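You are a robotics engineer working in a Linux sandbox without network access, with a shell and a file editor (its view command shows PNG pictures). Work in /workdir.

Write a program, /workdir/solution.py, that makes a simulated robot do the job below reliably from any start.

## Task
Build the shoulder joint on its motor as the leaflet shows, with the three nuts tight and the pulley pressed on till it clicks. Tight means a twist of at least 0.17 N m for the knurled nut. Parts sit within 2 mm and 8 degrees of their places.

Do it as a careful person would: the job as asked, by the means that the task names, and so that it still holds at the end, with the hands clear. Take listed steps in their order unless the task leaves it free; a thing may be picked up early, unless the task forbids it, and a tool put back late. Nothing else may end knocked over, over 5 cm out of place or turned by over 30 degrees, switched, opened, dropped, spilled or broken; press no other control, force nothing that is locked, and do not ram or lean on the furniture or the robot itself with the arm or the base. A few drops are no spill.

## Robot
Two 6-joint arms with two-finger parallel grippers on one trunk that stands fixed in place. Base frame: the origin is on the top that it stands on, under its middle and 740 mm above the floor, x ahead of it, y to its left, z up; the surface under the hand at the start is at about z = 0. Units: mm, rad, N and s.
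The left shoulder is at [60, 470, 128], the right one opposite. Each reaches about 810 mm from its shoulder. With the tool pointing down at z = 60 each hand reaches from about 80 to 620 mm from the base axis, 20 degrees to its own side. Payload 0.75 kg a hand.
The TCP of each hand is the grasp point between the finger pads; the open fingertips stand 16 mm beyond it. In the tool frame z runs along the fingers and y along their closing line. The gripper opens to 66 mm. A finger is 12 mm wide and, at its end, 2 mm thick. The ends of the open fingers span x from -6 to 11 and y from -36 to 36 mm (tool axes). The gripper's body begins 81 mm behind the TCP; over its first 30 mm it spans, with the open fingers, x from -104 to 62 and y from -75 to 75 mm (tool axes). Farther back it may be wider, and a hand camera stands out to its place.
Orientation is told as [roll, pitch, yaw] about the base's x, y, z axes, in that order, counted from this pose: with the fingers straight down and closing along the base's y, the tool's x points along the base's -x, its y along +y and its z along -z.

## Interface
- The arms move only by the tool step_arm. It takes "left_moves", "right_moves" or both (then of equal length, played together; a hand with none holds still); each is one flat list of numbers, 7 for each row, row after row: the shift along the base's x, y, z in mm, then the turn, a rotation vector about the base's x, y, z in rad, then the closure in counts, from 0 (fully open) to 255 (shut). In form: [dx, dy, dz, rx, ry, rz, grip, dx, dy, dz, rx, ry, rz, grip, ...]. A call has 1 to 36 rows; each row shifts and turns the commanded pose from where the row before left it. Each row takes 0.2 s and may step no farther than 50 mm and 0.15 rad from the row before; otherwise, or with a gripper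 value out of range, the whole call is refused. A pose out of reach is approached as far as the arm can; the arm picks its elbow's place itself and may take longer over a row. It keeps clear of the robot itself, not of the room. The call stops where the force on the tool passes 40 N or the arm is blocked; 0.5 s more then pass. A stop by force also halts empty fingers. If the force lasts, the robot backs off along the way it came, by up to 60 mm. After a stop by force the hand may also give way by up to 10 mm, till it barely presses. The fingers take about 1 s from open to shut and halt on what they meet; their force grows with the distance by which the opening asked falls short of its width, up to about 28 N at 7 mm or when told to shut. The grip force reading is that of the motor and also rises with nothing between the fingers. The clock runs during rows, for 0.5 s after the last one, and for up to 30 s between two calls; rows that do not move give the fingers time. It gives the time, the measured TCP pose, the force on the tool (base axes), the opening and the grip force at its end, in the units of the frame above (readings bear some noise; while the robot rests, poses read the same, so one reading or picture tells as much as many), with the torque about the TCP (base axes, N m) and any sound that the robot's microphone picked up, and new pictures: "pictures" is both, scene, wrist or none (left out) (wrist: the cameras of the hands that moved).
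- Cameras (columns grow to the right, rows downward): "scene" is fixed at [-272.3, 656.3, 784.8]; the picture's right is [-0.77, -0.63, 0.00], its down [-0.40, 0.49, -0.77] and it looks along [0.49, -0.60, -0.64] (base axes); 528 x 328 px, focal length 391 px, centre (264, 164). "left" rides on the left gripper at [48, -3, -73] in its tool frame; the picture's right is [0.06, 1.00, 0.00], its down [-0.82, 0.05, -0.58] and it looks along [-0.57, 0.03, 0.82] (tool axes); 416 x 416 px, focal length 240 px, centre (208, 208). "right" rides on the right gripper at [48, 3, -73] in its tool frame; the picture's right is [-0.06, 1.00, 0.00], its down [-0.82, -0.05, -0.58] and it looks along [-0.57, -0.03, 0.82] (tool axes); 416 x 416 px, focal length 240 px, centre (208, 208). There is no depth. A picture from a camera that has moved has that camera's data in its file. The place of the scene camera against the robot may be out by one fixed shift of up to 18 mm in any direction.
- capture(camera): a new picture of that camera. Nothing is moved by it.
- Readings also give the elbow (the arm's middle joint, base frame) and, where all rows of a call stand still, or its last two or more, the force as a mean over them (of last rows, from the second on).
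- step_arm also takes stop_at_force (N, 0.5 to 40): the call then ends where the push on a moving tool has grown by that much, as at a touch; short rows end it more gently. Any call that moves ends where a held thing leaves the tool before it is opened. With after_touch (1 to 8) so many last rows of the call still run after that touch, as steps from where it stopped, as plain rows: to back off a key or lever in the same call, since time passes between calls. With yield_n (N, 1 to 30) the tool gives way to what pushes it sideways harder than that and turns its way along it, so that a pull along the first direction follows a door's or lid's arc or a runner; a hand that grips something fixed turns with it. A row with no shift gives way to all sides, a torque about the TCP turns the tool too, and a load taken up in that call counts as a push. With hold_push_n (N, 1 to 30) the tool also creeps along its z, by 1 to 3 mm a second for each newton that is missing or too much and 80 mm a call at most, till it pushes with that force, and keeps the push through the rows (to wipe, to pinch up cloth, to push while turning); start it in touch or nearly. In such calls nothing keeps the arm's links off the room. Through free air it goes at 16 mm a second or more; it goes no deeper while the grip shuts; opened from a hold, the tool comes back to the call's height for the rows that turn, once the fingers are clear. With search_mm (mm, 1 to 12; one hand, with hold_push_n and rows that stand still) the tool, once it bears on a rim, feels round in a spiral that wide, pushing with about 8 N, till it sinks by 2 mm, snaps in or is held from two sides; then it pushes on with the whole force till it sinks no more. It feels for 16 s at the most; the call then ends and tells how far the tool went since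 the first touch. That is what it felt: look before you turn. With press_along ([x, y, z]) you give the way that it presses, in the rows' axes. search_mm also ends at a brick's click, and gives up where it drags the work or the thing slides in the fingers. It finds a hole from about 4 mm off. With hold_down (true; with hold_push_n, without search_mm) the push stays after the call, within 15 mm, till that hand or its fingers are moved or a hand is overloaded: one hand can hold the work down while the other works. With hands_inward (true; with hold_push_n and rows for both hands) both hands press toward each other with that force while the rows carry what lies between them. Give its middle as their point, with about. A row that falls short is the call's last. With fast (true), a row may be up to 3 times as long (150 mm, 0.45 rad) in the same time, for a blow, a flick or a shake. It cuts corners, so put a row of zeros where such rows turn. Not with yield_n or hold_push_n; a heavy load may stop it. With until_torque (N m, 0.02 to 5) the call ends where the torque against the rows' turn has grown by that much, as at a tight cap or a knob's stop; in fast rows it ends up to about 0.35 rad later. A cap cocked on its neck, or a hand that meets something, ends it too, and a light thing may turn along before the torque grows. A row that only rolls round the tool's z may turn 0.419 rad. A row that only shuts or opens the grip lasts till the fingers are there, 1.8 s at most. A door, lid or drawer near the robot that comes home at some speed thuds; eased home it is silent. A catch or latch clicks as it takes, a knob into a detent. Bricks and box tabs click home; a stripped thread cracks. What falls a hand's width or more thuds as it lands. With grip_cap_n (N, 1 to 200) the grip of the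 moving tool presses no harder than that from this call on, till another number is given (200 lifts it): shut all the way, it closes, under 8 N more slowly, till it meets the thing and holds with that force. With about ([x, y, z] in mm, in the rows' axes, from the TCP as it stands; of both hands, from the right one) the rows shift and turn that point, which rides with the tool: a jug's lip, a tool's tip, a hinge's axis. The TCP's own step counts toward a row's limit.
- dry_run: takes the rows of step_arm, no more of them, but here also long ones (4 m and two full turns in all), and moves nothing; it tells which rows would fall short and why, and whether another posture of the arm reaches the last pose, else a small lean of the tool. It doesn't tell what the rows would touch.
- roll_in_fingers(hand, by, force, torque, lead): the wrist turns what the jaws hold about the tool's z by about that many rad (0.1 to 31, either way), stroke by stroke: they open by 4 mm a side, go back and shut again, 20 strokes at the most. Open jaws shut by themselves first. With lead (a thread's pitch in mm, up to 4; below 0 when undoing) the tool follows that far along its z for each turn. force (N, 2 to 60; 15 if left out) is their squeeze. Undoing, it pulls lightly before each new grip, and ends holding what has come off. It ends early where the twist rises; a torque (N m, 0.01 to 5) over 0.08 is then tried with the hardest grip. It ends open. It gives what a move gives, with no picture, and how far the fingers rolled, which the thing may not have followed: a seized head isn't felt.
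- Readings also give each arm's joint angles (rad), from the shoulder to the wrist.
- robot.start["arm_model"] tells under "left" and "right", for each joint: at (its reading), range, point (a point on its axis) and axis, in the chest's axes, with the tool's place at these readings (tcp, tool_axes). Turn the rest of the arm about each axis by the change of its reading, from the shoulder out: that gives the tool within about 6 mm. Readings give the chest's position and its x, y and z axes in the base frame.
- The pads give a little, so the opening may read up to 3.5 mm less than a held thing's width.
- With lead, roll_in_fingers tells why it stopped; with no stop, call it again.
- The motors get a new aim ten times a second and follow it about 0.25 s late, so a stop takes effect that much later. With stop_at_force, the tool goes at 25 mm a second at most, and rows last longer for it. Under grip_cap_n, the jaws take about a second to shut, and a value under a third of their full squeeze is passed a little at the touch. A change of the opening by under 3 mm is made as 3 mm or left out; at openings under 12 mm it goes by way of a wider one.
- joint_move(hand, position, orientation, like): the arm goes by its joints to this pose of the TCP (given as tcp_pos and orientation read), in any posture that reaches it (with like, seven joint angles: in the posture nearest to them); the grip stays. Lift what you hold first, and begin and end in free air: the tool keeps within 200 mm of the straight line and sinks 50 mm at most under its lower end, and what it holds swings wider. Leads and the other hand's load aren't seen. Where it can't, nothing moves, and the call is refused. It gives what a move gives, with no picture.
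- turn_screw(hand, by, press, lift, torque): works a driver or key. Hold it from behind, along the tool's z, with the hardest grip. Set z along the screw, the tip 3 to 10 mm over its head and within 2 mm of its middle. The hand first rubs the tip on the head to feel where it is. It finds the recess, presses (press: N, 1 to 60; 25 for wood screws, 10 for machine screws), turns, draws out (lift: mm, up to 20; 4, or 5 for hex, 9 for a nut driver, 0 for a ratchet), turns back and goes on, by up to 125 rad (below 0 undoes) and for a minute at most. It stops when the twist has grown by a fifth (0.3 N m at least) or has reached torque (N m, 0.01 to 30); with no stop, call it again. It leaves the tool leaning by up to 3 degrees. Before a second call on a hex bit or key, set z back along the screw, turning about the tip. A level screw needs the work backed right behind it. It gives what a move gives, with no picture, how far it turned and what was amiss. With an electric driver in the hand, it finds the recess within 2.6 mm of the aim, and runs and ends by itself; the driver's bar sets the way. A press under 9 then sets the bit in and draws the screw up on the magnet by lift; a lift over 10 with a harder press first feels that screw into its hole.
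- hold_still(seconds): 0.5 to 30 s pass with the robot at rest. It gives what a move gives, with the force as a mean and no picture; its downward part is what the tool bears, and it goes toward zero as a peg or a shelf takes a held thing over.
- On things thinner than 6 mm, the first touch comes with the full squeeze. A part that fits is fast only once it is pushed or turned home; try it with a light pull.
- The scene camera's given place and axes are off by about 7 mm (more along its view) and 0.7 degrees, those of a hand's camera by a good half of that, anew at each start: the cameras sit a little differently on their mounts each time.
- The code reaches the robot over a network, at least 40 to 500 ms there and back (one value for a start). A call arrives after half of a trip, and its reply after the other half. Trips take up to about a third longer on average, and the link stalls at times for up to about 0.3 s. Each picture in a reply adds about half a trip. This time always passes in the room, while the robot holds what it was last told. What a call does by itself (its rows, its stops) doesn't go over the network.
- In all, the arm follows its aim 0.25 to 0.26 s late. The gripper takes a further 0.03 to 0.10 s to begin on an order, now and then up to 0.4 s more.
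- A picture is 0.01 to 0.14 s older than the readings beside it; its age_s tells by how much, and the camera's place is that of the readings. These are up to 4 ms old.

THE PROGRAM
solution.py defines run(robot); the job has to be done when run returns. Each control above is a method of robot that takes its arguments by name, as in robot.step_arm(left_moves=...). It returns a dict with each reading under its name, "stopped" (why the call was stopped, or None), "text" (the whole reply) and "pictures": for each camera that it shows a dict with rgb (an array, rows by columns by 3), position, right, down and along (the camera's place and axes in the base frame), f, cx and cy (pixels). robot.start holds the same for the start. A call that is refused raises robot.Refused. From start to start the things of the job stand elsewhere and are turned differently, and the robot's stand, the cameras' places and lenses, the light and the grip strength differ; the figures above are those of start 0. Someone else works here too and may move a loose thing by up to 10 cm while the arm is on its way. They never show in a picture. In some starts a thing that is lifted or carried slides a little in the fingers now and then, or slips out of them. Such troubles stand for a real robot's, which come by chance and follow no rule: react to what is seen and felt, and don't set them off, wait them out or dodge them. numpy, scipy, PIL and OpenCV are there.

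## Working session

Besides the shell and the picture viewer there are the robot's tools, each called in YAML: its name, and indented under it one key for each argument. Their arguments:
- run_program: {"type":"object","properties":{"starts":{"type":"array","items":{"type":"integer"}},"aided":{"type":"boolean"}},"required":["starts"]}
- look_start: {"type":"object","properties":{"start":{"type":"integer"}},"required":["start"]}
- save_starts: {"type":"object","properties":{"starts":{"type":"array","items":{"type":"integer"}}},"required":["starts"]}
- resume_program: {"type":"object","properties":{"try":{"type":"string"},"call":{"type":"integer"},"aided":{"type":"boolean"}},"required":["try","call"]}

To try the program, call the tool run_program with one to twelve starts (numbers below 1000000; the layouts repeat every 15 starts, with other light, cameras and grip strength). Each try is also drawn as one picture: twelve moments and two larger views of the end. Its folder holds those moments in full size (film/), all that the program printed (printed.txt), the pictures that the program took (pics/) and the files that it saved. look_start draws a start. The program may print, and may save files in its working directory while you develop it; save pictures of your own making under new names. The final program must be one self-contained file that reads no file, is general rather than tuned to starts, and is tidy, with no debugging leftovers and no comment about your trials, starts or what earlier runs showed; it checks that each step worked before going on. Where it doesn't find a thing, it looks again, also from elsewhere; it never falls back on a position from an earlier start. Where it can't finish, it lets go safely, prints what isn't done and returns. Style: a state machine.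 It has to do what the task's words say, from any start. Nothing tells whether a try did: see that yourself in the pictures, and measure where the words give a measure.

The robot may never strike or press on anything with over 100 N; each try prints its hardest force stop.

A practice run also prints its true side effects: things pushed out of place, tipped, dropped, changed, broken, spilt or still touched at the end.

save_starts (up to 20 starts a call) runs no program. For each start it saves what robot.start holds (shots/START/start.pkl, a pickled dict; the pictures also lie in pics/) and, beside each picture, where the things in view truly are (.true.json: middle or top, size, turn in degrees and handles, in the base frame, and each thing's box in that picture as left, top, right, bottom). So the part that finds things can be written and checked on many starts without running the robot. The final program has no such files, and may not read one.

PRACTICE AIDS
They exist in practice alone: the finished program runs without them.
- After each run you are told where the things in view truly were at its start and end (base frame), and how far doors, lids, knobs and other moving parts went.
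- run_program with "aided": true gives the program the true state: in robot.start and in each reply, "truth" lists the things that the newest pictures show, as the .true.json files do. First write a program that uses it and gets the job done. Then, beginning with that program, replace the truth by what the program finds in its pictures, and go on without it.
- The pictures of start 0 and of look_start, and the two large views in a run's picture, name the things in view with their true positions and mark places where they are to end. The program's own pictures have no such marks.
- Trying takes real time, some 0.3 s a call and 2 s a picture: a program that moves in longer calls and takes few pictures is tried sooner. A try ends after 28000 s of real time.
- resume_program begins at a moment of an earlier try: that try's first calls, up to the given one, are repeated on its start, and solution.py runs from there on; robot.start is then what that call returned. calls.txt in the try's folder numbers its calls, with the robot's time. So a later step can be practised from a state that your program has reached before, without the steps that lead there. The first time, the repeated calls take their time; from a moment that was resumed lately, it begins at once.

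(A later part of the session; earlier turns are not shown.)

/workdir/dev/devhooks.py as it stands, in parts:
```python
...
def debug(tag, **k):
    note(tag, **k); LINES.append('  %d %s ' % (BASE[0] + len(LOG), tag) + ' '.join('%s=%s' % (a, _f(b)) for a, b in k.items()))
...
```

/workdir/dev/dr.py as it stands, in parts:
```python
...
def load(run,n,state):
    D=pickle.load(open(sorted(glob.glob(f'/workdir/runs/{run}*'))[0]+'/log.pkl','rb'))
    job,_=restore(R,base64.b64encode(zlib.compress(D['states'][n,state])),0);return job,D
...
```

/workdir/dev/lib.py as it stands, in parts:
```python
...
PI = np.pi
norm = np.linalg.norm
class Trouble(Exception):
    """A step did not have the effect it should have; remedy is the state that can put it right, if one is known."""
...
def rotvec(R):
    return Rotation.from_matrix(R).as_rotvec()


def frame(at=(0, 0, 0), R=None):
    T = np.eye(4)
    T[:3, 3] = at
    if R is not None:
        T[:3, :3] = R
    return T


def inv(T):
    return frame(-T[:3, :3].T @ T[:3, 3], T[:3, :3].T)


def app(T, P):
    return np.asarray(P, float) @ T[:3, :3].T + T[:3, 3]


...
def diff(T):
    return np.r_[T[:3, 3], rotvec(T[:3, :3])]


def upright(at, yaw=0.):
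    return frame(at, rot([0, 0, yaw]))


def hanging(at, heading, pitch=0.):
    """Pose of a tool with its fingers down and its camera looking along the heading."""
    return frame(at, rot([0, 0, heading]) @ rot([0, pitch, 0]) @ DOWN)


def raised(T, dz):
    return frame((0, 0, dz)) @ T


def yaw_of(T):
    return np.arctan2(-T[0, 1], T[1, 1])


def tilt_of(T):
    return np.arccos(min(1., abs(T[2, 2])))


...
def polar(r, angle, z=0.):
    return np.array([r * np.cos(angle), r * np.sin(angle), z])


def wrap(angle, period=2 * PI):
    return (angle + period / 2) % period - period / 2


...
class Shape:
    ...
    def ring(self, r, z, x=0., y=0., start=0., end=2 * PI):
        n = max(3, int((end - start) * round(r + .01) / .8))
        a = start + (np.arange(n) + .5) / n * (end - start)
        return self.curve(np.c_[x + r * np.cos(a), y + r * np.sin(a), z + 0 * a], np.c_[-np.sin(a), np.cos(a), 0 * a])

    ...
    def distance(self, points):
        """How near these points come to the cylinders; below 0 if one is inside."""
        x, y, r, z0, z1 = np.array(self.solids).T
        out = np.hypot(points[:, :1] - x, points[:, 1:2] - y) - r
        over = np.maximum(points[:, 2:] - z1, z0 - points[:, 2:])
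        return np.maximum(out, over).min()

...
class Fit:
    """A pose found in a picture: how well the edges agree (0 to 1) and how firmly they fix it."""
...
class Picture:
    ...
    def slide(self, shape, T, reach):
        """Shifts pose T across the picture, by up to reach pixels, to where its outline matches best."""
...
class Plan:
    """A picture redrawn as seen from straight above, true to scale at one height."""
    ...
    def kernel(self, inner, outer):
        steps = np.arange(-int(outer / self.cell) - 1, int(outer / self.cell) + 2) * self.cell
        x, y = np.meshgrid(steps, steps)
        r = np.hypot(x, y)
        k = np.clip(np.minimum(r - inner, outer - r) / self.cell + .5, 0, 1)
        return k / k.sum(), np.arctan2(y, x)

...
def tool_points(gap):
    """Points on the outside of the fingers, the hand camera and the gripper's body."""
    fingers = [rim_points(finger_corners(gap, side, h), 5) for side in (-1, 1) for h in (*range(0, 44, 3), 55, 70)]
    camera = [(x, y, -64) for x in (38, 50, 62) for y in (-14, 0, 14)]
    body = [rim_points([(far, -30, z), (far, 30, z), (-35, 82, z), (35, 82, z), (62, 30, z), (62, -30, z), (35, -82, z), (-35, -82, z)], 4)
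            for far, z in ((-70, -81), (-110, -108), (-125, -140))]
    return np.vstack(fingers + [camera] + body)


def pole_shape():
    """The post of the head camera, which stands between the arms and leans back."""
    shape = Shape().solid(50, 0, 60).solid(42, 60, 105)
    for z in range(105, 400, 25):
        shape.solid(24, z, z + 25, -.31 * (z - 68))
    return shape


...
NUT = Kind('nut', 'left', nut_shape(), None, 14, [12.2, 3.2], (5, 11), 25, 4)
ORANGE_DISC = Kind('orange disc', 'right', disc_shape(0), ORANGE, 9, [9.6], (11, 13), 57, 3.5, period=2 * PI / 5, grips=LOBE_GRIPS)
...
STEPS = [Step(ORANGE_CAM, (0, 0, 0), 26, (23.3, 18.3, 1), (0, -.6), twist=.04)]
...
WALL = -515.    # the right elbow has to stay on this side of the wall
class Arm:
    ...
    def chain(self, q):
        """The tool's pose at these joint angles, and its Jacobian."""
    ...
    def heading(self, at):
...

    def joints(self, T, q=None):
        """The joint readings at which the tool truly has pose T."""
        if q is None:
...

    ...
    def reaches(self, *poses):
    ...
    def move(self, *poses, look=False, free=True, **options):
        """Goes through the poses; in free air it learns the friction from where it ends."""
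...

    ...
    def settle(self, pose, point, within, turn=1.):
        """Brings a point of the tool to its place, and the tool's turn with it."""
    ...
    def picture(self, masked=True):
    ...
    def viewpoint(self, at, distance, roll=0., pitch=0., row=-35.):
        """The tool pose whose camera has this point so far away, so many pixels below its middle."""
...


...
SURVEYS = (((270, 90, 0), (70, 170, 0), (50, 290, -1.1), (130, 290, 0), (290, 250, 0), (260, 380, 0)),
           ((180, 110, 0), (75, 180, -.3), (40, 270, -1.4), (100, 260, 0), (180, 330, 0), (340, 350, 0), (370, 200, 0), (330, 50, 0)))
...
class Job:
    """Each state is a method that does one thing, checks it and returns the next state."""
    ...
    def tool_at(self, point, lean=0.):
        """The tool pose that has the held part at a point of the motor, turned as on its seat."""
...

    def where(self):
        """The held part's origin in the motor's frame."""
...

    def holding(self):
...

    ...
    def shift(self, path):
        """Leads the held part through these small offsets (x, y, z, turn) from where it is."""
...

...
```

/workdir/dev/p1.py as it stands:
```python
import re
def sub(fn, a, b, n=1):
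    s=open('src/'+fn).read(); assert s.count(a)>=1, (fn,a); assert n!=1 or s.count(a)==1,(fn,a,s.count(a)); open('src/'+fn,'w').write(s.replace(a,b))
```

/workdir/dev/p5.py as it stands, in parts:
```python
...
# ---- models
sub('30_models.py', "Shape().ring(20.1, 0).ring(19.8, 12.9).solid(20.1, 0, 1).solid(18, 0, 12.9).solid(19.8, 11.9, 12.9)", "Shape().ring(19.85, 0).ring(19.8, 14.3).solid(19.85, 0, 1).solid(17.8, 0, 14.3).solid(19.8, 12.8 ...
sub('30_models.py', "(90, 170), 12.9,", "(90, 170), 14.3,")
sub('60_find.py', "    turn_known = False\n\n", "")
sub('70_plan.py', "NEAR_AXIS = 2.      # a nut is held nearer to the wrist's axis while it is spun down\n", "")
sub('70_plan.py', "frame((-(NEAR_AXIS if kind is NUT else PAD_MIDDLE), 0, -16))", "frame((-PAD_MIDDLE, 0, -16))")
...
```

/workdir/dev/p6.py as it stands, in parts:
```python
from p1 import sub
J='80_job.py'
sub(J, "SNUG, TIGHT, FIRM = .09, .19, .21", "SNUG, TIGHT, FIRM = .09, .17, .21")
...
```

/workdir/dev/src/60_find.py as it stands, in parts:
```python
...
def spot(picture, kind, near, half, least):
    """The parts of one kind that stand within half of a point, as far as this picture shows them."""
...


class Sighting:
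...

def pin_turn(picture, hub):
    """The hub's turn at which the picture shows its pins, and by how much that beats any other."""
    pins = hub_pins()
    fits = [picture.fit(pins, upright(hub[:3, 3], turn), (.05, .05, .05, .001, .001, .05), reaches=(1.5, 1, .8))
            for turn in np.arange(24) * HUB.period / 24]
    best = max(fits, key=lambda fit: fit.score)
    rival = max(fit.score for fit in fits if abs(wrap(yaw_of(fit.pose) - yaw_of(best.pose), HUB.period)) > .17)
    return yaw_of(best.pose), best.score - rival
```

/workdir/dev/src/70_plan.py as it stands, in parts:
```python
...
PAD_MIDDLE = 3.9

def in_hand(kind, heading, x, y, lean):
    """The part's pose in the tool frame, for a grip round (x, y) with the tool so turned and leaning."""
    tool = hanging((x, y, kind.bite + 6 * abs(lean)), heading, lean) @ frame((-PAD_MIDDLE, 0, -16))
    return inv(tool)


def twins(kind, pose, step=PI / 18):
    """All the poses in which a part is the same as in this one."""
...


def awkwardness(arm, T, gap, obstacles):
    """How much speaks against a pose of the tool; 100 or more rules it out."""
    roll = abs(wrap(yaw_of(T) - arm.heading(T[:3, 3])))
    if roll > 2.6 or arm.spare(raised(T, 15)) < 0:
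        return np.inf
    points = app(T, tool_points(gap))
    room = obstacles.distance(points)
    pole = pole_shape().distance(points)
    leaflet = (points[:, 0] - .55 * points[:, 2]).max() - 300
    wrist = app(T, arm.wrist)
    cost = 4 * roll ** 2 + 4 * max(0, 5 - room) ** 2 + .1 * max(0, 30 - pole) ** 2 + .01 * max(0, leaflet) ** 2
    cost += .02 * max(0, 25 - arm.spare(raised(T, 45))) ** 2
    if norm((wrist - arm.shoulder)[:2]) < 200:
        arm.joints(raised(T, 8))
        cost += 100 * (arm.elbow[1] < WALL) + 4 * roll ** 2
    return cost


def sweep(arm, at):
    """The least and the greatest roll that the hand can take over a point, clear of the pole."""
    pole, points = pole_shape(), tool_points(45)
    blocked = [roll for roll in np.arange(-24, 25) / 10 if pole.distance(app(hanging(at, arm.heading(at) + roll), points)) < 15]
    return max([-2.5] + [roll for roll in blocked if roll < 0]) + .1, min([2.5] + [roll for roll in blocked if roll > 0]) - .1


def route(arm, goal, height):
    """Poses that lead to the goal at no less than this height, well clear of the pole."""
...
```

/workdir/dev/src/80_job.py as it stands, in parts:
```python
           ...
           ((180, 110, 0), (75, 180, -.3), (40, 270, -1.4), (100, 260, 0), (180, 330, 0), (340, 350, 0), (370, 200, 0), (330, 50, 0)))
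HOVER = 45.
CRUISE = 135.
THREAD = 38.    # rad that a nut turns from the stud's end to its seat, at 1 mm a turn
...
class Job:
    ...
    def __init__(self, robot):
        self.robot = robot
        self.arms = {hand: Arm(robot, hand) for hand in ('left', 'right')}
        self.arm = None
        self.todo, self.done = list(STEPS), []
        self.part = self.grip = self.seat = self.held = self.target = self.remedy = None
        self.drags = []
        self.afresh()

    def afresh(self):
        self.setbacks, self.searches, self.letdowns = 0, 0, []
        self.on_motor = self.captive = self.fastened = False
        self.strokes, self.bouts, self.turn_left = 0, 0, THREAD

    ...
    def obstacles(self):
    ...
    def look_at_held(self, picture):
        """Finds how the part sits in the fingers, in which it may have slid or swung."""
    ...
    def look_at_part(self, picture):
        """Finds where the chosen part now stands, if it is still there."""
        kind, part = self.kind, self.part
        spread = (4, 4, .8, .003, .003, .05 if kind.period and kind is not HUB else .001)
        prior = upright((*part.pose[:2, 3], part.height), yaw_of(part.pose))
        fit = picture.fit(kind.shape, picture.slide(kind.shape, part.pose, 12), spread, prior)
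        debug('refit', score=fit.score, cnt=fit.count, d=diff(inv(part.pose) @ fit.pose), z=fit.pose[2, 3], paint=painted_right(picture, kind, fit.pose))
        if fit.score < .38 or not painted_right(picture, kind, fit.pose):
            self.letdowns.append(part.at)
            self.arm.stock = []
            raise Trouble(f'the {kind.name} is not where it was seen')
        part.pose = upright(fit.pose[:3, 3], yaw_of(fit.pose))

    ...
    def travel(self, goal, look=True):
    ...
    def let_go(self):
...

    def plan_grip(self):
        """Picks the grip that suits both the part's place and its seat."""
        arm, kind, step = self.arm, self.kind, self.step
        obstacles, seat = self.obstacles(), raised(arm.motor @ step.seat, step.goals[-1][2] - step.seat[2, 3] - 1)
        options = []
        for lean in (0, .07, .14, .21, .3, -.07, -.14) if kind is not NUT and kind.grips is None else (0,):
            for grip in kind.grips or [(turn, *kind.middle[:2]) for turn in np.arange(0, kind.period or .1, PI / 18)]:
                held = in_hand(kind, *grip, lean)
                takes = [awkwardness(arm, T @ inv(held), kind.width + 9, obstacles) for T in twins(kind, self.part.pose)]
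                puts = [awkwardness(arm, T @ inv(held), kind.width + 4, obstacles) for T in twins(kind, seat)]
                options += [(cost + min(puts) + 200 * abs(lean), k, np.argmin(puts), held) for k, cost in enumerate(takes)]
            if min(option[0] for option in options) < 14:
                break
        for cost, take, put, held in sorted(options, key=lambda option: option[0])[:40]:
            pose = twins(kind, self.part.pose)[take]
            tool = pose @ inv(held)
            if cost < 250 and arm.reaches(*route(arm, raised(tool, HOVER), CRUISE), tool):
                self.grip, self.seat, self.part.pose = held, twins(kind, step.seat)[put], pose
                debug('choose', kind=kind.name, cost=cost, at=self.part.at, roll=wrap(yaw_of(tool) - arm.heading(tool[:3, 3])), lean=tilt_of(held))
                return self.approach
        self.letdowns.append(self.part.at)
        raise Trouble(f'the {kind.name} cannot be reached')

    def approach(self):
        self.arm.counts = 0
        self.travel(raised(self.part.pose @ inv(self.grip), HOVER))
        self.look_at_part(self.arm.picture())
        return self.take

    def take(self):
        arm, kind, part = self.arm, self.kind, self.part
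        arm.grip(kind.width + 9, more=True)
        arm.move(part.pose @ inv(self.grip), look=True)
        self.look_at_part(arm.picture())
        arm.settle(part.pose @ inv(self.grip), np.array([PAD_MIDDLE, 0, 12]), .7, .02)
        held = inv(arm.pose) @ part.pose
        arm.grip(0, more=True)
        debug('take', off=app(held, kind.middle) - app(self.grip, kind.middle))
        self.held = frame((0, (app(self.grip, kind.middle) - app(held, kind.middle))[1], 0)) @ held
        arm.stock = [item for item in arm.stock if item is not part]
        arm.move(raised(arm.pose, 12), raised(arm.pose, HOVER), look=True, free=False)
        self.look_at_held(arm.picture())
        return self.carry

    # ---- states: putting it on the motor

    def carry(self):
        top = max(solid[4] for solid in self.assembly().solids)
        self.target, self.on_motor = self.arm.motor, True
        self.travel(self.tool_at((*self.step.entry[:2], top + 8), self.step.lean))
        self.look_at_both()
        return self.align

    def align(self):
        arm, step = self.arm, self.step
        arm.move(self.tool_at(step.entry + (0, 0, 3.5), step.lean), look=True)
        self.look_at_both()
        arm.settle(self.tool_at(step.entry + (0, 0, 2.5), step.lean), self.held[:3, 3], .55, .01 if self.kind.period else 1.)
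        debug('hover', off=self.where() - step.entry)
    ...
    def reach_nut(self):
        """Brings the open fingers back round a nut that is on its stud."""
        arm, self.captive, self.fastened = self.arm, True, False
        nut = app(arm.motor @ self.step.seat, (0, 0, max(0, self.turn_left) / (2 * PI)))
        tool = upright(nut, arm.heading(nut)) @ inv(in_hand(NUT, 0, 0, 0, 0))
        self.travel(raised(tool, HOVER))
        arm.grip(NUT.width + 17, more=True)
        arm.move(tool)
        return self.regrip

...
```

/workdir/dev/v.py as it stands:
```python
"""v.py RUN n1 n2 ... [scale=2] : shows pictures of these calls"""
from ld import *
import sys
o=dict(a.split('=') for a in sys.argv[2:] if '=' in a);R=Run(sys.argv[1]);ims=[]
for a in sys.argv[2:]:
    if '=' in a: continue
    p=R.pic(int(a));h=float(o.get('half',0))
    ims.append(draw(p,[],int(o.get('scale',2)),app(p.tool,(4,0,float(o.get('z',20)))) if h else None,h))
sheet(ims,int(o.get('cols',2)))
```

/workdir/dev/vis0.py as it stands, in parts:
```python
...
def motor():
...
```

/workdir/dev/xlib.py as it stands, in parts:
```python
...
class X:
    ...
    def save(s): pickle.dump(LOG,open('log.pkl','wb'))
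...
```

```bash
cd /workdir/dev; grep -n -B14 "Traceback" ../runs/019_start7/trace.txt | cut -c1-140; ls ../runs/019_start7/film; python3 v.py 019_start7 283 286 290 scale=1 cols=3
```

```text
239-  231 rolled off=[-1.02 -0.82 13.04] F=[-1.0, 3.2, 0.3] T=[-0.2, -0.07, 0.14] gap=24.00 q6=-2.57 t=861.00 truth=[]
240-  232 after off=[-1.02 -0.82 13.04] F=[-0.8, 3.4, 0.5] T=[-0.19, -0.1, 0.12] gap=23.70 q6=-2.57 t=861.80 truth=[]
241-235 CHECK nut t=865.4
242-  236 motor score=0.59 cnt=1444 d=[0.05 -0.10 0.76 0.07 0.12 0.62]
243-  236 check score=0.66 cnt=179 d=[-0.37 -0.10 3.63 0.07 -0.17 -0.00]
244-236 NEXT_PART nut t=866.6
245-236 CHOOSE nut t=866.6
246-  237 choose kind=nut cost=11.74 at=[296.46 337.25 -0.17] roll=-0.36 lean=0.00
247-237 APPROACH nut t=866.6
248-  239 refit score=0.61 cnt=179 d=[-0.23 0.74 -0.65 0.00 0.01 -0.00] z=-0.82
249-239 TAKE nut t=875.7
250-  241 refit score=0.54 cnt=183 d=[-0.47 -0.21 0.54 -0.00 -0.00 0.00] z=-0.28
251-  244 take gap=23.70 force=28.80 off=[-0.28 0.26 0.39]
252-  245 held score=0.30 cnt=122 d=[-0.68 -0.00 -0.30 -0.47 -0.87 -0.00] gap=23.70
253:Traceback (most recent call last):
00_0s.png
01_30s.png
02_57s.png
03_94s.png
04_118s.png
05_153s.png
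06_198s.png
07_254s.png
08_319s.png
09_535s.png
10_715s.png
11_885s.pngTraceback (most recent call last):
  File "/workdir/dev/v.py", line 7, in <module>
    p=R.pic(int(a));h=float(o.get('half',0))
  File "/workdir/dev/ld.py", line 14, in pic
    note=[x for x in s.tags('pic') if x['n']==n][-1]
         ~~~~~~~~~~~~~~~~~~~~~~~~~~~~~~~~~~~~~~~^^^^
IndexError: list index out of range
```

View /workdir/tmp/m.png

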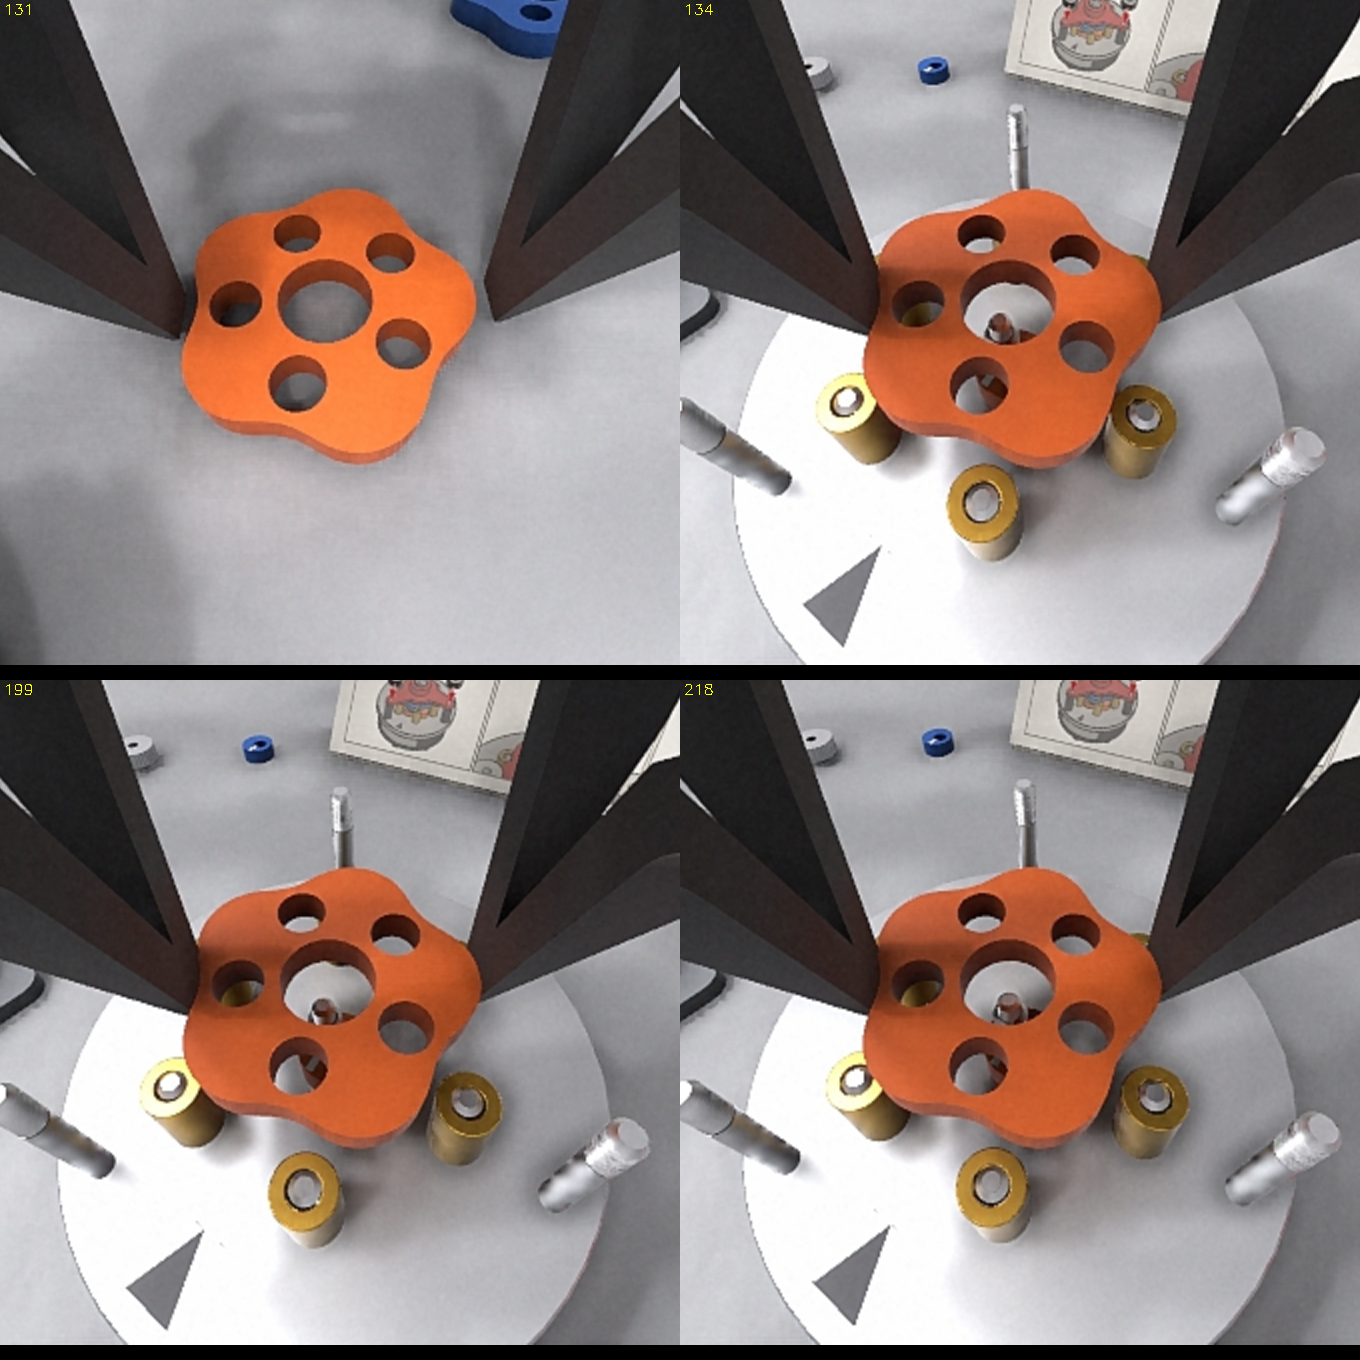

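```bash
cd /workdir/dev; ls ../runs/019_start7/pics | grep png | tail -5; python3 -c "
from PIL import Image
import glob
f=sorted(glob.glob('../runs/019_start7/pics/*left.png'))[-4:]
im=Image.new('RGB',(416*4,416))
for i,x in enumerate(f): im.paste(Image.open(x),(416*i,0))
im.save('../tmp/m.png')"
```

```text
276_left.png
280_left.png
283_left.png
286_left.png
290_left.png
```

View /workdir/tmp/m.png

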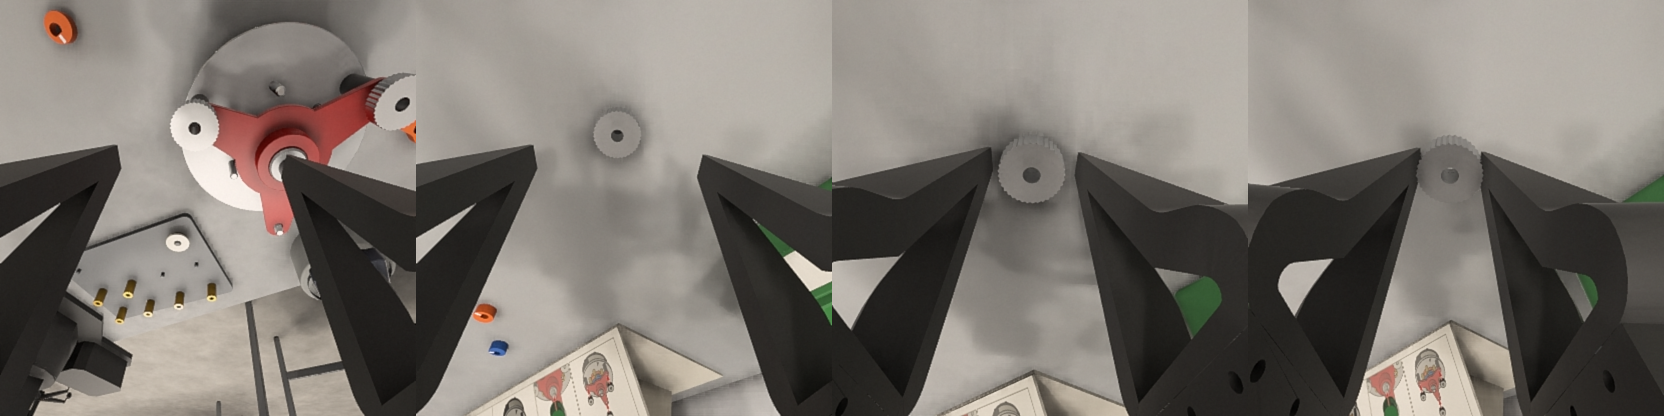

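```bash
cd /workdir/dev; grep -H "TROUBLE" ../runs/0[12]*/trace.txt | sed -e 's/.*runs\///' -e 's/\/trace.txt: *[0-9]*//' | cut -c1-110 | sort | uniq -c | head -50; grep -h "heard" ../runs/*/trace.txt | sed 's/.*heard/heard/' | cut -c1-60 | sort | uniq -c
```

```text
      1 021_start7 TROUBLE why=the left arm stopped short (stopped in row 6 (left hand): the held thing left the tool;
      5 021_start7 TROUBLE why=the nut does not go on
      1 021_start7 TROUBLE why=the nut is not on the motor
      1 022_start7 TROUBLE why=the right arm stopped short (stopped in row 6 (right hand): the force on the tool passe
      2 023_start7 TROUBLE why=the left arm stopped short (stopped in row 4 (left hand): the held thing left the tool;
      1 023_start7 TROUBLE why=the nut is not home
      7 024_start10 TROUBLE why=the orange disc does not go on
      7 024_start12 TROUBLE why=no roller was found
      1 024_start13 TROUBLE why=the fingers missed the nut
      1 024_start13 TROUBLE why=the nut is not home
      6 024_start3 TROUBLE why=a pose is out of reach
      1 024_start3 TROUBLE why=the left arm stopped short (out of reach)
      1 024_start3 TROUBLE why=the left arm stopped short (stopped in row 1 (left hand): the arm was blocked; the comm
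      1 024_start5 TROUBLE why=the left arm stopped short (stopped in row 7 (left hand): the held thing left the tool;
      2 024_start5 TROUBLE why=the nut is not where it was seen
      1 024_start6 TROUBLE why=the thread has not taken the nut
      7 024_start8 TROUBLE why=no roller was found
      1 025_start10 TROUBLE 
      1 027_start17 TROUBLE why=the orange disc is not where it was seen
      1 027_start17 TROUBLE why=the sleeve is not where it was seen
      7 027_start19 TROUBLE why=the orange disc cannot be reached
      7 027_start23 TROUBLE why=the orange disc does not go on
      1 027_start24 TROUBLE why=the cover is not where it was seen
      1 027_start26 TROUBLE why=the left arm stopped short (out of reach)
      2 027_start26 TROUBLE why=the left arm stopped short (stopped in row 7 (left hand): the arm was blocked (arm nea
      1 027_start26 TROUBLE why=the orange cam is not where it was seen
     12 027_start26 TROUBLE why=the roller cannot be reached
      1 heard: pop
      4 heard: snap
```

```bash
cd /workdir/dev; grep -n -B12 -A14 "held thing left" ../runs/024_start5/trace.txt | grep -v "^--" | cut -c1-170 | head -50; python3 - <<'E'
import pickle
D=pickle.load(open('../runs/024_start5/log.pkl','rb'))
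for l in D['log']:
    if l['reply'].get('stopped'): print(l['n'],l['reply']['text'][-700:]); import numpy as np; print(np.reshape(l['args']['left_moves'],(-1,7))[:,:3].round(0).tolist())
E
```

```text
598-  551 motor score=0.65 cnt=1676 d=[0.46 -0.28 0.12 -0.23 0.25 -0.05]
599-  551 check score=0.59 cnt=167 d=[-0.12 -0.40 0.35 0.08 -0.03 0.00] paint=True
600-551 TICK_OFF nut t=1184.9
601-551 NEXT_PART nut t=1184.9
602-551 CHOOSE nut t=1184.9
603-551 PLAN_GRIP nut t=1184.9
604-  552 choose kind=nut cost=32.76 at=[327.56 281.53 0.07] roll=-0.95 lean=0.00
605-552 APPROACH nut t=1184.9
606-  554 refit score=0.60 cnt=167 d=[0.30 0.77 -0.29 -0.00 0.01 -0.00] z=-0.22 paint=True
607-554 TAKE nut t=1195.5
608-  556 refit score=0.72 cnt=171 d=[-0.09 -0.25 0.12 0.00 0.01 -0.00] z=-0.10 paint=True
609-  559 take gap=23.90 force=29.50 off=[0.44 -0.56 -0.69]
610:    560 step_arm says: stopped in row 7 (left hand): the held thing left the tool; the commanded pose is now the measured one
611:  560 TROUBLE why=the left arm stopped short (stopped in row 7 (left hand): the held thing left the tool; the commanded pose is now the measured one)
612-560 RECOVER nut t=1206.5
613-564 RESUME nut t=1213.0
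614-564 NEXT_PART nut t=1213.0
615-564 CHOOSE nut t=1213.0
616-564 PLAN_GRIP nut t=1213.0
617-  565 choose kind=nut cost=16.50 at=[310.79 231.20 -0.07] roll=-0.81 lean=0.00
618-565 APPROACH nut t=1213.0
619-  566 refit score=0.52 cnt=167 d=[0.25 0.20 -0.20 -0.01 0.01 -0.00] z=-0.27 paint=True
620-566 TAKE nut t=1217.1
621-  568 refit score=0.62 cnt=171 d=[-0.74 0.02 0.02 -0.00 0.01 -0.00] z=-0.25 paint=True
622-  570 take gap=23.50 force=29.10 off=[0.35 0.05 -0.14]
623-  571 held score=0.50 cnt=112 d=[0.95 0.13 0.18 0.23 0.43 -0.00] gap=23.50
624-571 CARRY nut t=1226.5
625-  572 held score=0.54 cnt=113 d=[-0.11 -0.04 0.01 -0.01 0.14 0.00] gap=23.50
560 p: 0.0
left_gripper_force: 22.8
left_joint angles: [0.623, 0.049, 0.0, 2.084, 0.028, 1.002, -0.937]
left_elbow: [120.0, 427.1, 424.9]
right_tcp_pos: [248.2, -310.8, 214.9]
right_orientation: [-0.028, 0.03, 0.745]
right_ft_force: [0.0, 0.5, 0.2]
right_ft_torque: [0.01, 0.04, 0.04]
right_finger_gap: 65.7
right_gripper_force: 0.0
right_joint angles: [0.726, -0.351, 0.0, 1.976, -0.03, 1.548, -0.019]
right_elbow: [25.1, -500.9, 430.0]
left joints allow a turn about the tool's z of: [2.094, -4.014]
chest position: [-0.0, -0.1, 128.1]
chest axes: [[1.0, 0.0, 0.0], [0.0, 1.0, 0.0], [0.0, 0.0, 1.0]]
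stopped in row 7 (left hand): the held thing left the tool; the commanded pose is now the measured one
[[2.0, -1.0, 14.0], [-0.0, 0.0, 6.0], [-1.0, -0.0, 15.0], [-0.0, 0.0, 7.0], [-0.0, 0.0, 3.0], [-0.0, 0.0, 2.0], [-0.0, 0.0, -0.0]]
```

```bash
cd /workdir/dev; sed -n '626,1000p' ../runs/024_start5/trace.txt | grep -A12 -B12 "TROUBLE" | cut -c1-150 | head -60; python3 - <<'E'
import pickle
D=pickle.load(open('../runs/024_start5/log.pkl','rb'))
print([x['n'] for x in D['notes'] if x['tag']=='pic' and x['n']>553])
E
```

```text
676 CHECK nut t=1422.7
  677 motor score=0.62 cnt=1477 d=[-0.16 0.78 0.49 -0.24 0.16 -0.79]
  677 check score=0.68 cnt=167 d=[0.19 -0.10 0.93 -0.01 0.11 -0.00] paint=True
677 TICK_OFF nut t=1424.2
677 NEXT_PART nut t=1424.2
677 SURVEY nut t=1424.2
  682 stock items=[('nut', 281, 271, 0.85)]
682 CHOOSE nut t=1451.0
682 PLAN_GRIP nut t=1451.0
  683 choose kind=nut cost=1.68 at=[281.50 271.45 -0.19] roll=-0.14 lean=0.00
683 APPROACH nut t=1451.0
  684 refit score=0.35 cnt=166 d=[-1.53 -0.69 0.11 -0.01 0.00 -0.00] z=-0.08 paint=True
  684 TROUBLE why=the nut is not where it was seen
684 RECOVER nut t=1457.6
685 RESUME nut t=1460.2
685 NEXT_PART nut t=1460.2
685 SURVEY nut t=1460.2
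  690 stock items=[('nut', 281, 271, 0.83)]
690 CHOOSE nut t=1483.8
690 PLAN_GRIP nut t=1483.8
  691 choose kind=nut cost=1.70 at=[281.57 271.56 -0.20] roll=-0.14 lean=0.00
691 APPROACH nut t=1483.8
  692 refit score=0.38 cnt=167 d=[-1.11 -0.41 0.05 -0.00 0.00 -0.00] z=-0.15 paint=True
692 TAKE nut t=1490.3
  694 refit score=0.26 cnt=171 d=[-1.92 0.18 -0.39 0.00 0.01 -0.00] z=-0.54 paint=True
  694 TROUBLE why=the nut is not where it was seen
694 RECOVER nut t=1494.5
695 RESUME nut t=1497.0
695 NEXT_PART nut t=1497.0
695 SURVEY nut t=1497.0
  700 stock items=[('nut', 281, 271, 0.83)]
700 CHOOSE nut t=1520.7
Traceback (most recent call last):
  File "solution.py", line 1593, in run
    if _time.time() - T0 > MAX_REAL or len(LINES) > 6000: raise Overtime()
                                                          ^^^^^^^^^^^^^^^^
<run_path>.Overtime

[554, 556, 566, 568, 571, 572, 573, 586, 597, 605, 615, 623, 632, 640, 649, 677, 678, 679, 680, 681, 682, 684, 686, 687, 688, 689, 690, 692, 694, 696, 697, 698, 699, 700]
```

```bash
cd /workdir/dev; python3 v.py 024_start5 554 556 684 694 scale=4 half=70 z=20 cols=4 && echo ok; ls ../runs/024_start5/pics | grep png | awk -F_ '$1>600 && $1<700' | head -20
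```

```text
ok
609_left.png
612_left.png
614_left.png
619_left.png
625_left.png
627_left.png
630_left.png
631_left.png
632_left.png
645_left.png
657_left.png
665_left.png
675_left.png
683_left.png
693_left.png
```

View /workdir/tmp/m.png

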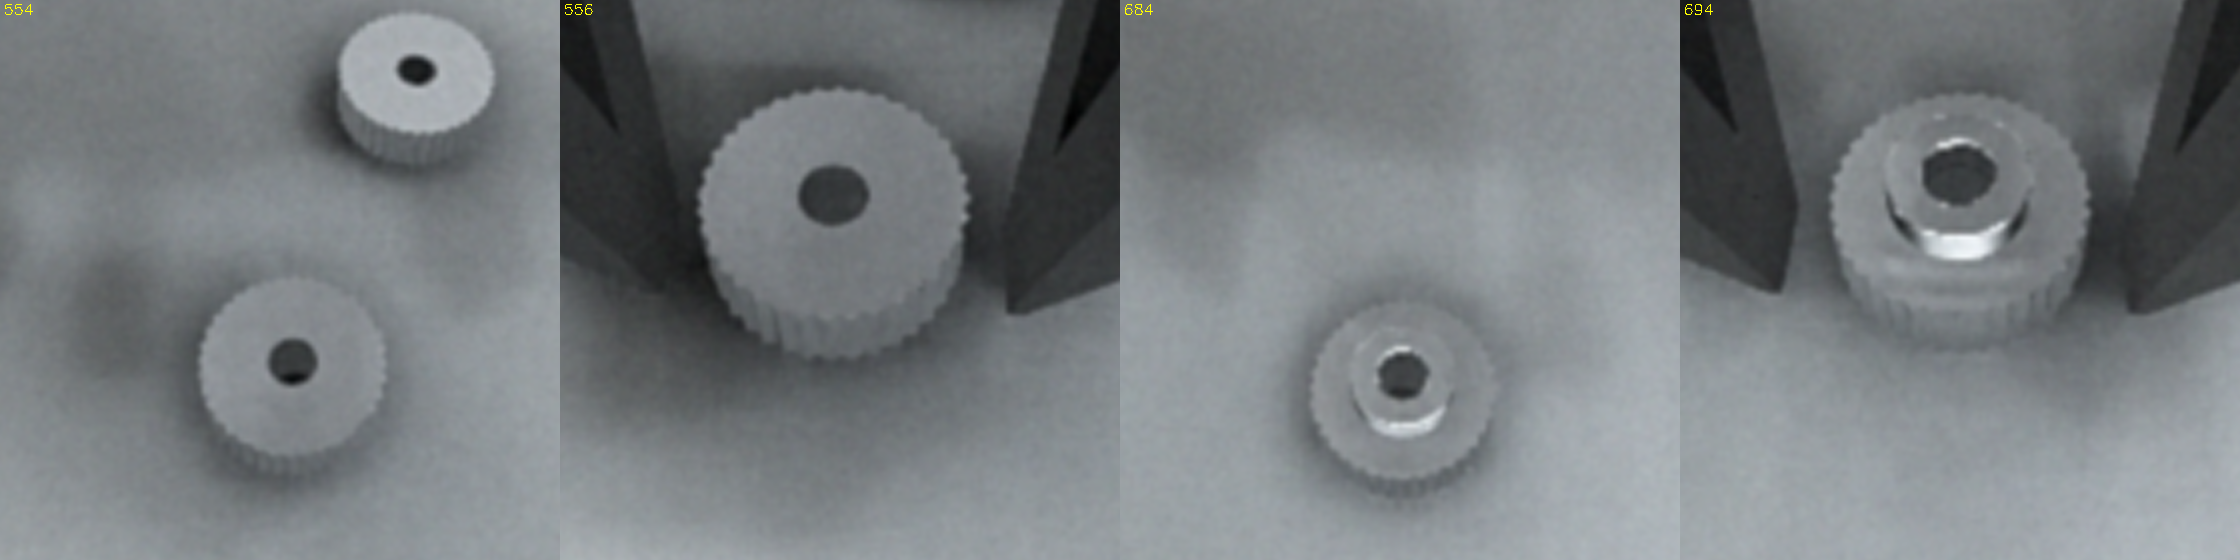

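```bash
cd /workdir/dev; cp -r src src_027; cat > q1.py <<'E'
from p1 import sub
sub('70_plan.py','''    if norm((wrist - arm.shoulder)[:2]) < 200:
        arm.joints(raised(T, 8))
        cost += 100 * (arm.elbow[1] < WALL) + 4 * roll ** 2
    return cost
''','''    if norm((wrist - arm.shoulder)[:2]) < 230:
        try:
            as_read = arm.chain(arm.joints(raised(T, 8)))[0]
        except Trouble:
            return np.inf
        base = norm((app(as_read, tool_points(66)) - arm.shoulder)[:, :2], axis=1).min()
        cost += 100 * (arm.elbow[1] < WALL) + 4 * roll ** 2 + .5 * max(0, 90 - base) ** 2
    return cost
''')
sub('70_plan.py','''def sweep(arm, at):''','''def grip_options(arm, part, places, leans, obstacles):
    """Ways to take a part and put it at one of these places: (cost, its pose, its pose in hand, the place's index)."""
    kind, options = part.kind, []
    for lean in leans:
        for grip in kind.grips or [(turn, *kind.middle[:2]) for turn in np.arange(0, kind.period or .1, PI / 18)]:
            held = in_hand(kind, *grip, max(kind.bite, .5 - part.height), lean)
            puts = [awkwardness(arm, T @ inv(held), kind.width + 4, obstacles) for T in places]
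            for T in twins(kind, part.pose):
                take = awkwardness(arm, T @ inv(held), kind.width + 9, obstacles)
                if take < 100 and min(puts) < 220:
                    options.append((take + min(puts) + 200 * abs(lean), T, held, np.argmin(puts)))
        if any(option[0] < 14 for option in options):
            break
    return options


def sweep(arm, at):''')
sub('70_plan.py','''def in_hand(kind, heading, x, y, lean):
    """The part's pose in the tool frame, for a grip round (x, y) with the tool so turned and leaning."""
    tool = hanging((x, y, kind.bite + 6 * abs(lean)), heading, lean) @ frame((-PAD_MIDDLE, 0, -16))
    return inv(tool)
''','''def in_hand(heading, x, y, bite, lean):
    """A part's pose in the tool frame, for a grip round (x, y) down to bite with the tool so turned and leaning."""
    return inv(hanging((x, y, bite + 5.5 * abs(np.sin(lean))), heading, lean) @ frame((-PAD_MIDDLE, 0, -16)))
''')
sub('70_plan.py','in_hand(kind, *grip, max','in_hand(*grip, max')
sub('80_job.py','in_hand(NUT, 0, 0, 0, 0)','in_hand(0, 0, 0, NUT.bite, 0)')
s=open('src/80_job.py').read()
a=s.index('    def plan_grip(self):');b=s.index('    def approach(self):')
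s=s[:a]+'''    def pick_grip(self, places, leans):
        """Settles on a grip within reach, unlike those tried before; gives the index of the place that goes with it."""
        def cost(option):
            tool = option[1] @ inv(option[2])
            return option[0] + 30 * sum(norm(diff(inv(tool) @ other) / [30, 30, 30, .25, .25, .25]) < 1 for other in self.tried)
        options = grip_options(self.arm, self.part, places, leans, self.obstacles())
        for _ in range(min(10, len(options))):
            price, pose, held, place = min(options, key=cost)
            tool = pose @ inv(held)
            self.tried.append(tool)
            if self.arm.reaches(*route(self.arm, raised(tool, HOVER), CRUISE), tool):
                self.grip, self.part.pose = held, pose
                debug('choose', kind=self.kind.name, cost=price, at=self.part.at, roll=wrap(yaw_of(tool) - self.arm.heading(tool[:3, 3])), lean=tilt_of(held))
                return place

    def plan_grip(self):
        """Picks the grip that suits both the part's place and its seat."""
        kind, step = self.kind, self.step
        seat = raised(self.arm.motor @ step.seat, step.goals[-1][2] - step.seat[2, 3] - 1)
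        place = self.pick_grip(twins(kind, seat), (0,) if kind is NUT or kind.grips else LEANS)
        if place is None:
            return self.plan_relay
        self.seat, self.relay = twins(kind, step.seat)[place], None
        return self.approach

    def plan_relay(self):
        """A part that cannot be taken as its seat needs is first stood on a bare spot."""
        arm = self.arm
        near = np.array([210, .47 * arm.shoulder[1], 0])
        self.travel(arm.viewpoint(near, 330, 0, .12, -110))
        places = twins(self.kind, upright(bare_spot(arm.picture(), near, self.obstacles())))
        place = self.pick_grip(places, LEANS + (-.3, .45, -.45))
        debug('relay', at=places[0][:3, 3], place=place)
        if place is None:
            self.letdowns.append(self.part.at)
            self.searches += 1
            raise Trouble(f'the {self.kind.name} cannot be reached')
        self.relay = places[place]
        return self.approach

'''+s[b:]
s=s.replace('''        self.look_at_held(arm.picture())
        return self.carry

''','''        self.look_at_held(arm.picture())
        return self.carry

    def set_down(self):
        arm = self.arm
        tool = self.relay @ inv(self.held)
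        self.travel(raised(tool, 20))
        self.look_at_held(arm.picture())
        tool = self.relay @ inv(self.held)
        arm.settle(raised(tool, 4), self.held[:3, 3], 3)
        arm.move(raised(arm.pose, -6), free=False)
        self.part = Sighting(self.kind, Fit(self.relay @ upright((*(inv(tool) @ arm.pose)[:2, 3] * 0, 0)), 1.), 0.)
        self.let_go()
        arm.stock.append(self.part)
        return self.plan_grip

''')
s=s.replace('''        self.part = Sighting(self.kind, Fit(self.relay @ upright((*(inv(tool) @ arm.pose)[:2, 3] * 0, 0)), 1.), 0.)
''','''        stands = arm.pose @ self.held
        self.part = Sighting(self.kind, Fit(upright((*stands[:2, 3], 0), yaw_of(stands)), 1.), 0.)
''')
s=s.replace('''    def carry(self):
''','''    def carry(self):
        if self.relay is not None:
            return self.set_down
''')
s=s.replace('self.target = self.remedy = None','self.target = self.relay = self.remedy = None')
s=s.replace('self.setbacks, self.searches, self.letdowns = 0, 0, []','self.setbacks, self.searches, self.letdowns, self.tried = 0, 0, [], []')
s=s.replace("HOVER = 45.\n","LEANS = (0, .07, .14, .21, .3, -.07, -.14)\nHOVER = 45.\n")
s=s.replace("picture.slide(kind.shape, part.pose, 12), spread, prior)","picture.slide(kind.shape, part.pose, 12), spread, prior)")
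open('src/80_job.py','w').write(s)
sub('60_find.py','''def pin_turn(picture, hub):''','''def bare_spot(picture, near, obstacles):
    """The middle of the barest patch of the table round a point."""
    plan = Plan(picture, 0, near, 170, 2.)
    clutter = cv2.filter2D(np.hypot(plan.cos2, plan.sin2) + .3 * (1 - plan.valid), -1, plan.kernel(-2, 60)[0])
    cells = [(i, j) for i in range(35, 136, 5) for j in range(35, 136, 5)]
    spots = [np.r_[plan.corner + np.array([j, i]) * plan.cell, 0] for i, j in cells]
    costs = [clutter[cell] + .002 * max(0, 90 - obstacles.distance(at[None])) + .0002 * norm(at - near) for cell, at in zip(cells, spots)]
    return spots[np.argmin(costs)]


def pin_turn(picture, hub):''')
E
python3 q1.py; ./build.sh; cat > dr3.py <<'E'
from dr import *
import time
for run in ('027_start26','027_start19','027_start23'):
  D=pickle.load(open(f'/workdir/runs/{run}/log.pkl','rb'));ks=[k for k in D['states'] if k[1]=='plan_grip']
  for k in (ks[1],ks[-1]):
    job,_=load(run,*k);arm=job.arm;kind=job.kind;step=job.step;print(run,k,kind.name,job.part.at)
    seat=raised(arm.motor@step.seat,step.goals[-1][2]-step.seat[2,3]-1);t=time.time()
    for places,leans in ((twins(kind,seat),(0,) if kind.grips else LEANS),(twins(kind,upright((210,.47*arm.shoulder[1],0))),LEANS+(-.3,.45,-.45))):
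      o=sorted(grip_options(arm,job.part,places,leans,job.obstacles()),key=lambda o:o[0])
      for c,T,held,p in o[:3]:
        tool=T@inv(held);rd=arm.chain(arm.joints(tool))[0]
        print('   ',round(c),'roll %.2f lean %.2f'%(wrap(yaw_of(tool)-arm.heading(tool[:3,3])),tilt_of(held)),'base',round(norm((app(rd,tool_points(66))-arm.shoulder)[:,:2],axis=1).min()),'pole',round(pole_shape().distance(app(tool,tool_points(66)))))
      print('  n',len(o),'t %.1f'%(time.time()-t))
E
python3 dr3.py
```

```text
027_start26 (27, 'plan_grip') orange cam [304.19  94.43  -0.09]
    51 roll -1.78 lean 0.00 base 366 pole 139
    56 roll -1.96 lean 0.00 base 361 pole 138
    61 roll 0.82 lean 0.00 base 366 pole 203
  n 55 t 1.1
    50 roll -1.78 lean 0.00 base 366 pole 139
    52 roll -1.78 lean 0.07 base 368 pole 150
    54 roll 0.82 lean 0.00 base 366 pole 203
  n 52 t 2.7
027_start26 (476, 'plan_grip') roller [ 67.4  346.44   7.94]
    53 roll -0.22 lean 0.21 base 85 pole 146
    55 roll -0.05 lean 0.21 base 85 pole 143
    59 roll 0.11 lean 0.21 base 84 pole 147
  n 21 t 2.1
    53 roll -0.22 lean 0.21 base 85 pole 146
    55 roll -0.05 lean 0.21 base 85 pole 143
    59 roll 0.11 lean 0.21 base 84 pole 147
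  n 35 t 5.2
027_start19 (35, 'plan_grip') roller [ 57.15 194.86   8.01]
    0 roll 0.01 lean 0.00 base 214 pole 43
    0 roll -0.16 lean 0.00 base 212 pole 46
    0 roll 0.18 lean 0.00 base 210 pole 49
  n 29 t 0.2
    0 roll 0.01 lean 0.00 base 214 pole 43
    0 roll -0.16 lean 0.00 base 212 pole 46
    0 roll 0.18 lean 0.00 base 210 pole 49
  n 29 t 0.3
027_start19 (147, 'plan_grip') orange disc [  9.06 -93.88  -0.31]
  n 0 t 0.1
    237 roll 0.07 lean 0.45 base 260 pole 25
    255 roll -0.57 lean 0.45 base 256 pole 17
    258 roll 2.56 lean 0.30 base 233 pole 15
  n 14 t 0.6
027_start23 (34, 'plan_grip') roller [ -7.04 230.51   7.97]
    0 roll -0.07 lean 0.00 base 192 pole 67
    0 roll 0.10 lean 0.00 base 192 pole 67
    0 roll -0.25 lean 0.00 base 188 pole 71
  n 30 t 0.2
    0 roll -0.07 lean 0.00 base 192 pole 67
    0 roll 0.10 lean 0.00 base 192 pole 67
    0 roll -0.25 lean 0.00 base 188 pole 71
  n 30 t 0.3
027_start23 (128, 'plan_grip') orange disc [  39.83 -117.54   -0.56]
    182 roll -2.19 lean 0.00 base 257 pole 15
    222 roll -0.31 lean 0.00 base 287 pole 3
    229 roll 0.94 lean 0.00 base 265 pole 2
  n 3 t 0.1
    40 roll -2.19 lean 0.07 base 252 pole 22
    41 roll -2.19 lean 0.00 base 257 pole 15
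    48 roll -2.18 lean 0.14 base 247 pole 28
  n 34 t 0.6
```

```bash
cd /workdir/dev; cat > q2.py <<'E'
from p1 import sub
sub('80_job.py','''        arm.settle(raised(tool, 4), self.held[:3, 3], 3)
        arm.move(raised(arm.pose, -6), free=False)
''','''        arm.move(raised(tool, 5))
        arm.move(raised(tool, -1), free=False)
''')
sub('30_models.py','''    return np.vstack(fingers + [camera] + body)''','''    return np.vstack(fingers + [camera] + body + [ring[::2] * [.5, .5, 1] for ring in body])''')
E
python3 q2.py; cat > x7.py <<'E'
VAR = dict(grow=0., tw=0., n=13)
_sink = Job.sink
def sink(self, goal, stirring):
    if self.kind is not ORANGE_DISC: return _sink(self, goal, stirring)
    step, rounds, v = self.step, 0, VAR
    for _ in range(30):
        miss = goal - self.where()
        if miss[2] > -.7 or rounds == 6 or not self.holding(): break
        turn = rotvec(self.tool_at(goal)[:3, :3] @ self.arm.pose[:3, :3].T)[2]
        if stirring:
            path, n = [], v['n']
            radius = step.stir * min(1 + v['grow'] * rounds, 2.6)
            for k in range(n):
                share = min(1, (k + 1) / 2, (n - 1 - k) / (n - 10))
                x, y, _ = miss + polar(radius * share, step.low_side + (-1) ** rounds * k * PI / 5)
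                twist = v['tw'] * min(1 + .25 * rounds, 1.5) * np.sin(2 * PI * (k + 1) / (n / 2)) * (-1) ** (rounds // 2)
                path.append((x, y, -(2, 3, 1.5)[rounds % 3] * min(1, (k + 1) / 2), turn + twist))
            self.shift(path)
        else:
            self.shift([(miss[0], miss[1], max(miss[2] - .5, -5) * k, turn) for k in (.3, .7, 1)])
        sunk = (goal - self.where() - miss)[2]
        debug('rock' if stirring else 'sink', off=self.where() - goal, z=self.where()[2], Fz=self.arm.reply['right_ft_force'][2], turn=np.degrees(turn), g=goal[2])
        rounds += stirring
        stirring = sunk < 1.2 or stirring
    return self.where()[2] < goal[2] + .7
_insert = Job.insert
def insert(self):
    if self.kind is not ORANGE_DISC: return _insert(self)
    arm, step = self.arm, self.step
    for k, goal in enumerate(step.goals[:3]):
        for _ in range(5 if k else 0):
            before = self.where()[2]
            if before < goal[2] + 6.7: break
            arm.move(self.tool_at((*goal[:2], max(before - 8, goal[2] + 3.7)), step.lean * .7), free=False)
            debug('down', off=self.where() - goal, z=self.where()[2])
            if before - self.where()[2] < 1.5: break
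        if not self.sink(goal, k > 0): debug('TROUBLE'); break
    arm.move(raised(arm.pose, 12), self.tool_at(step.entry + (0, 0, 10), step.lean), free=False)
    return self.trial
PLAN = [dict(grow=g, tw=t, n=n) for g, t, n in ((.6, 0, 16), (0, .035, 16), (.6, .035, 16), (.4, .06, 16))] * 6
def trial(self):
    if not PLAN: return None
    VAR.update(PLAN.pop(0)); debug('choose', kind='orange disc', cost=0, roll=0, lean=0, var=dict(VAR))
    return self.align
_carry = Job.carry
def carry(self):
    if self.kind is not ORANGE_DISC or self.relay is not None:
        if getattr(self, 'dropping', 0):
            self.arm.grip(self.kind.width + 3); self.held = None; self.arm.grip(66, look=True); self.arm.picture()
            debug('dropped', kind=self.kind.name, at=self.part.at)
            self.dropping -= 1; self.todo.pop(0)
            if self.dropping: return self.next_part
            for x, y, roll in SURVEYS[0] + SURVEYS[1][:4]:
                self.travel(self.arm.viewpoint(np.array([x, y, 0.]), 290, roll, .12, -110)); self.arm.picture()
            return self.next_part
        return _carry(self)
    _carry(self); return self.trial
_tick = Job.tick_off
def tick_off(self):
    nxt = _tick(self)
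    if len(self.done) == 7:
        self.todo = [STEPS[12], STEPS[13], STEPS[(8, 9, 16)[int(self.arm.zero[0] * 1e6) % 3]]] + self.todo; self.dropping = 3
    return nxt
Job.sink, Job.insert, Job.trial, Job.carry, Job.tick_off = sink, insert, trial, carry, tick_off
MAX_REAL = 1700
E
X=x7.py python3 res.py 99; python3 -c "
exec(open('lib.py').read()); print([(i,s.kind.name) for i,s in enumerate(STEPS)])"
```

```text
[(0, 'orange cam'), (1, 'roller'), (2, 'roller'), (3, 'roller'), (4, 'roller'), (5, 'roller'), (6, 'roller'), (7, 'orange disc'), (8, 'washer'), (9, 'blue cam'), (10, 'blue disc'), (11, 'hub'), (12, 'sleeve'), (13, 'sleeve'), (14, 'sleeve'), (15, 'cover'), (16, 'nut'), (17, 'nut'), (18, 'nut'), (19, 'pulley')]
```

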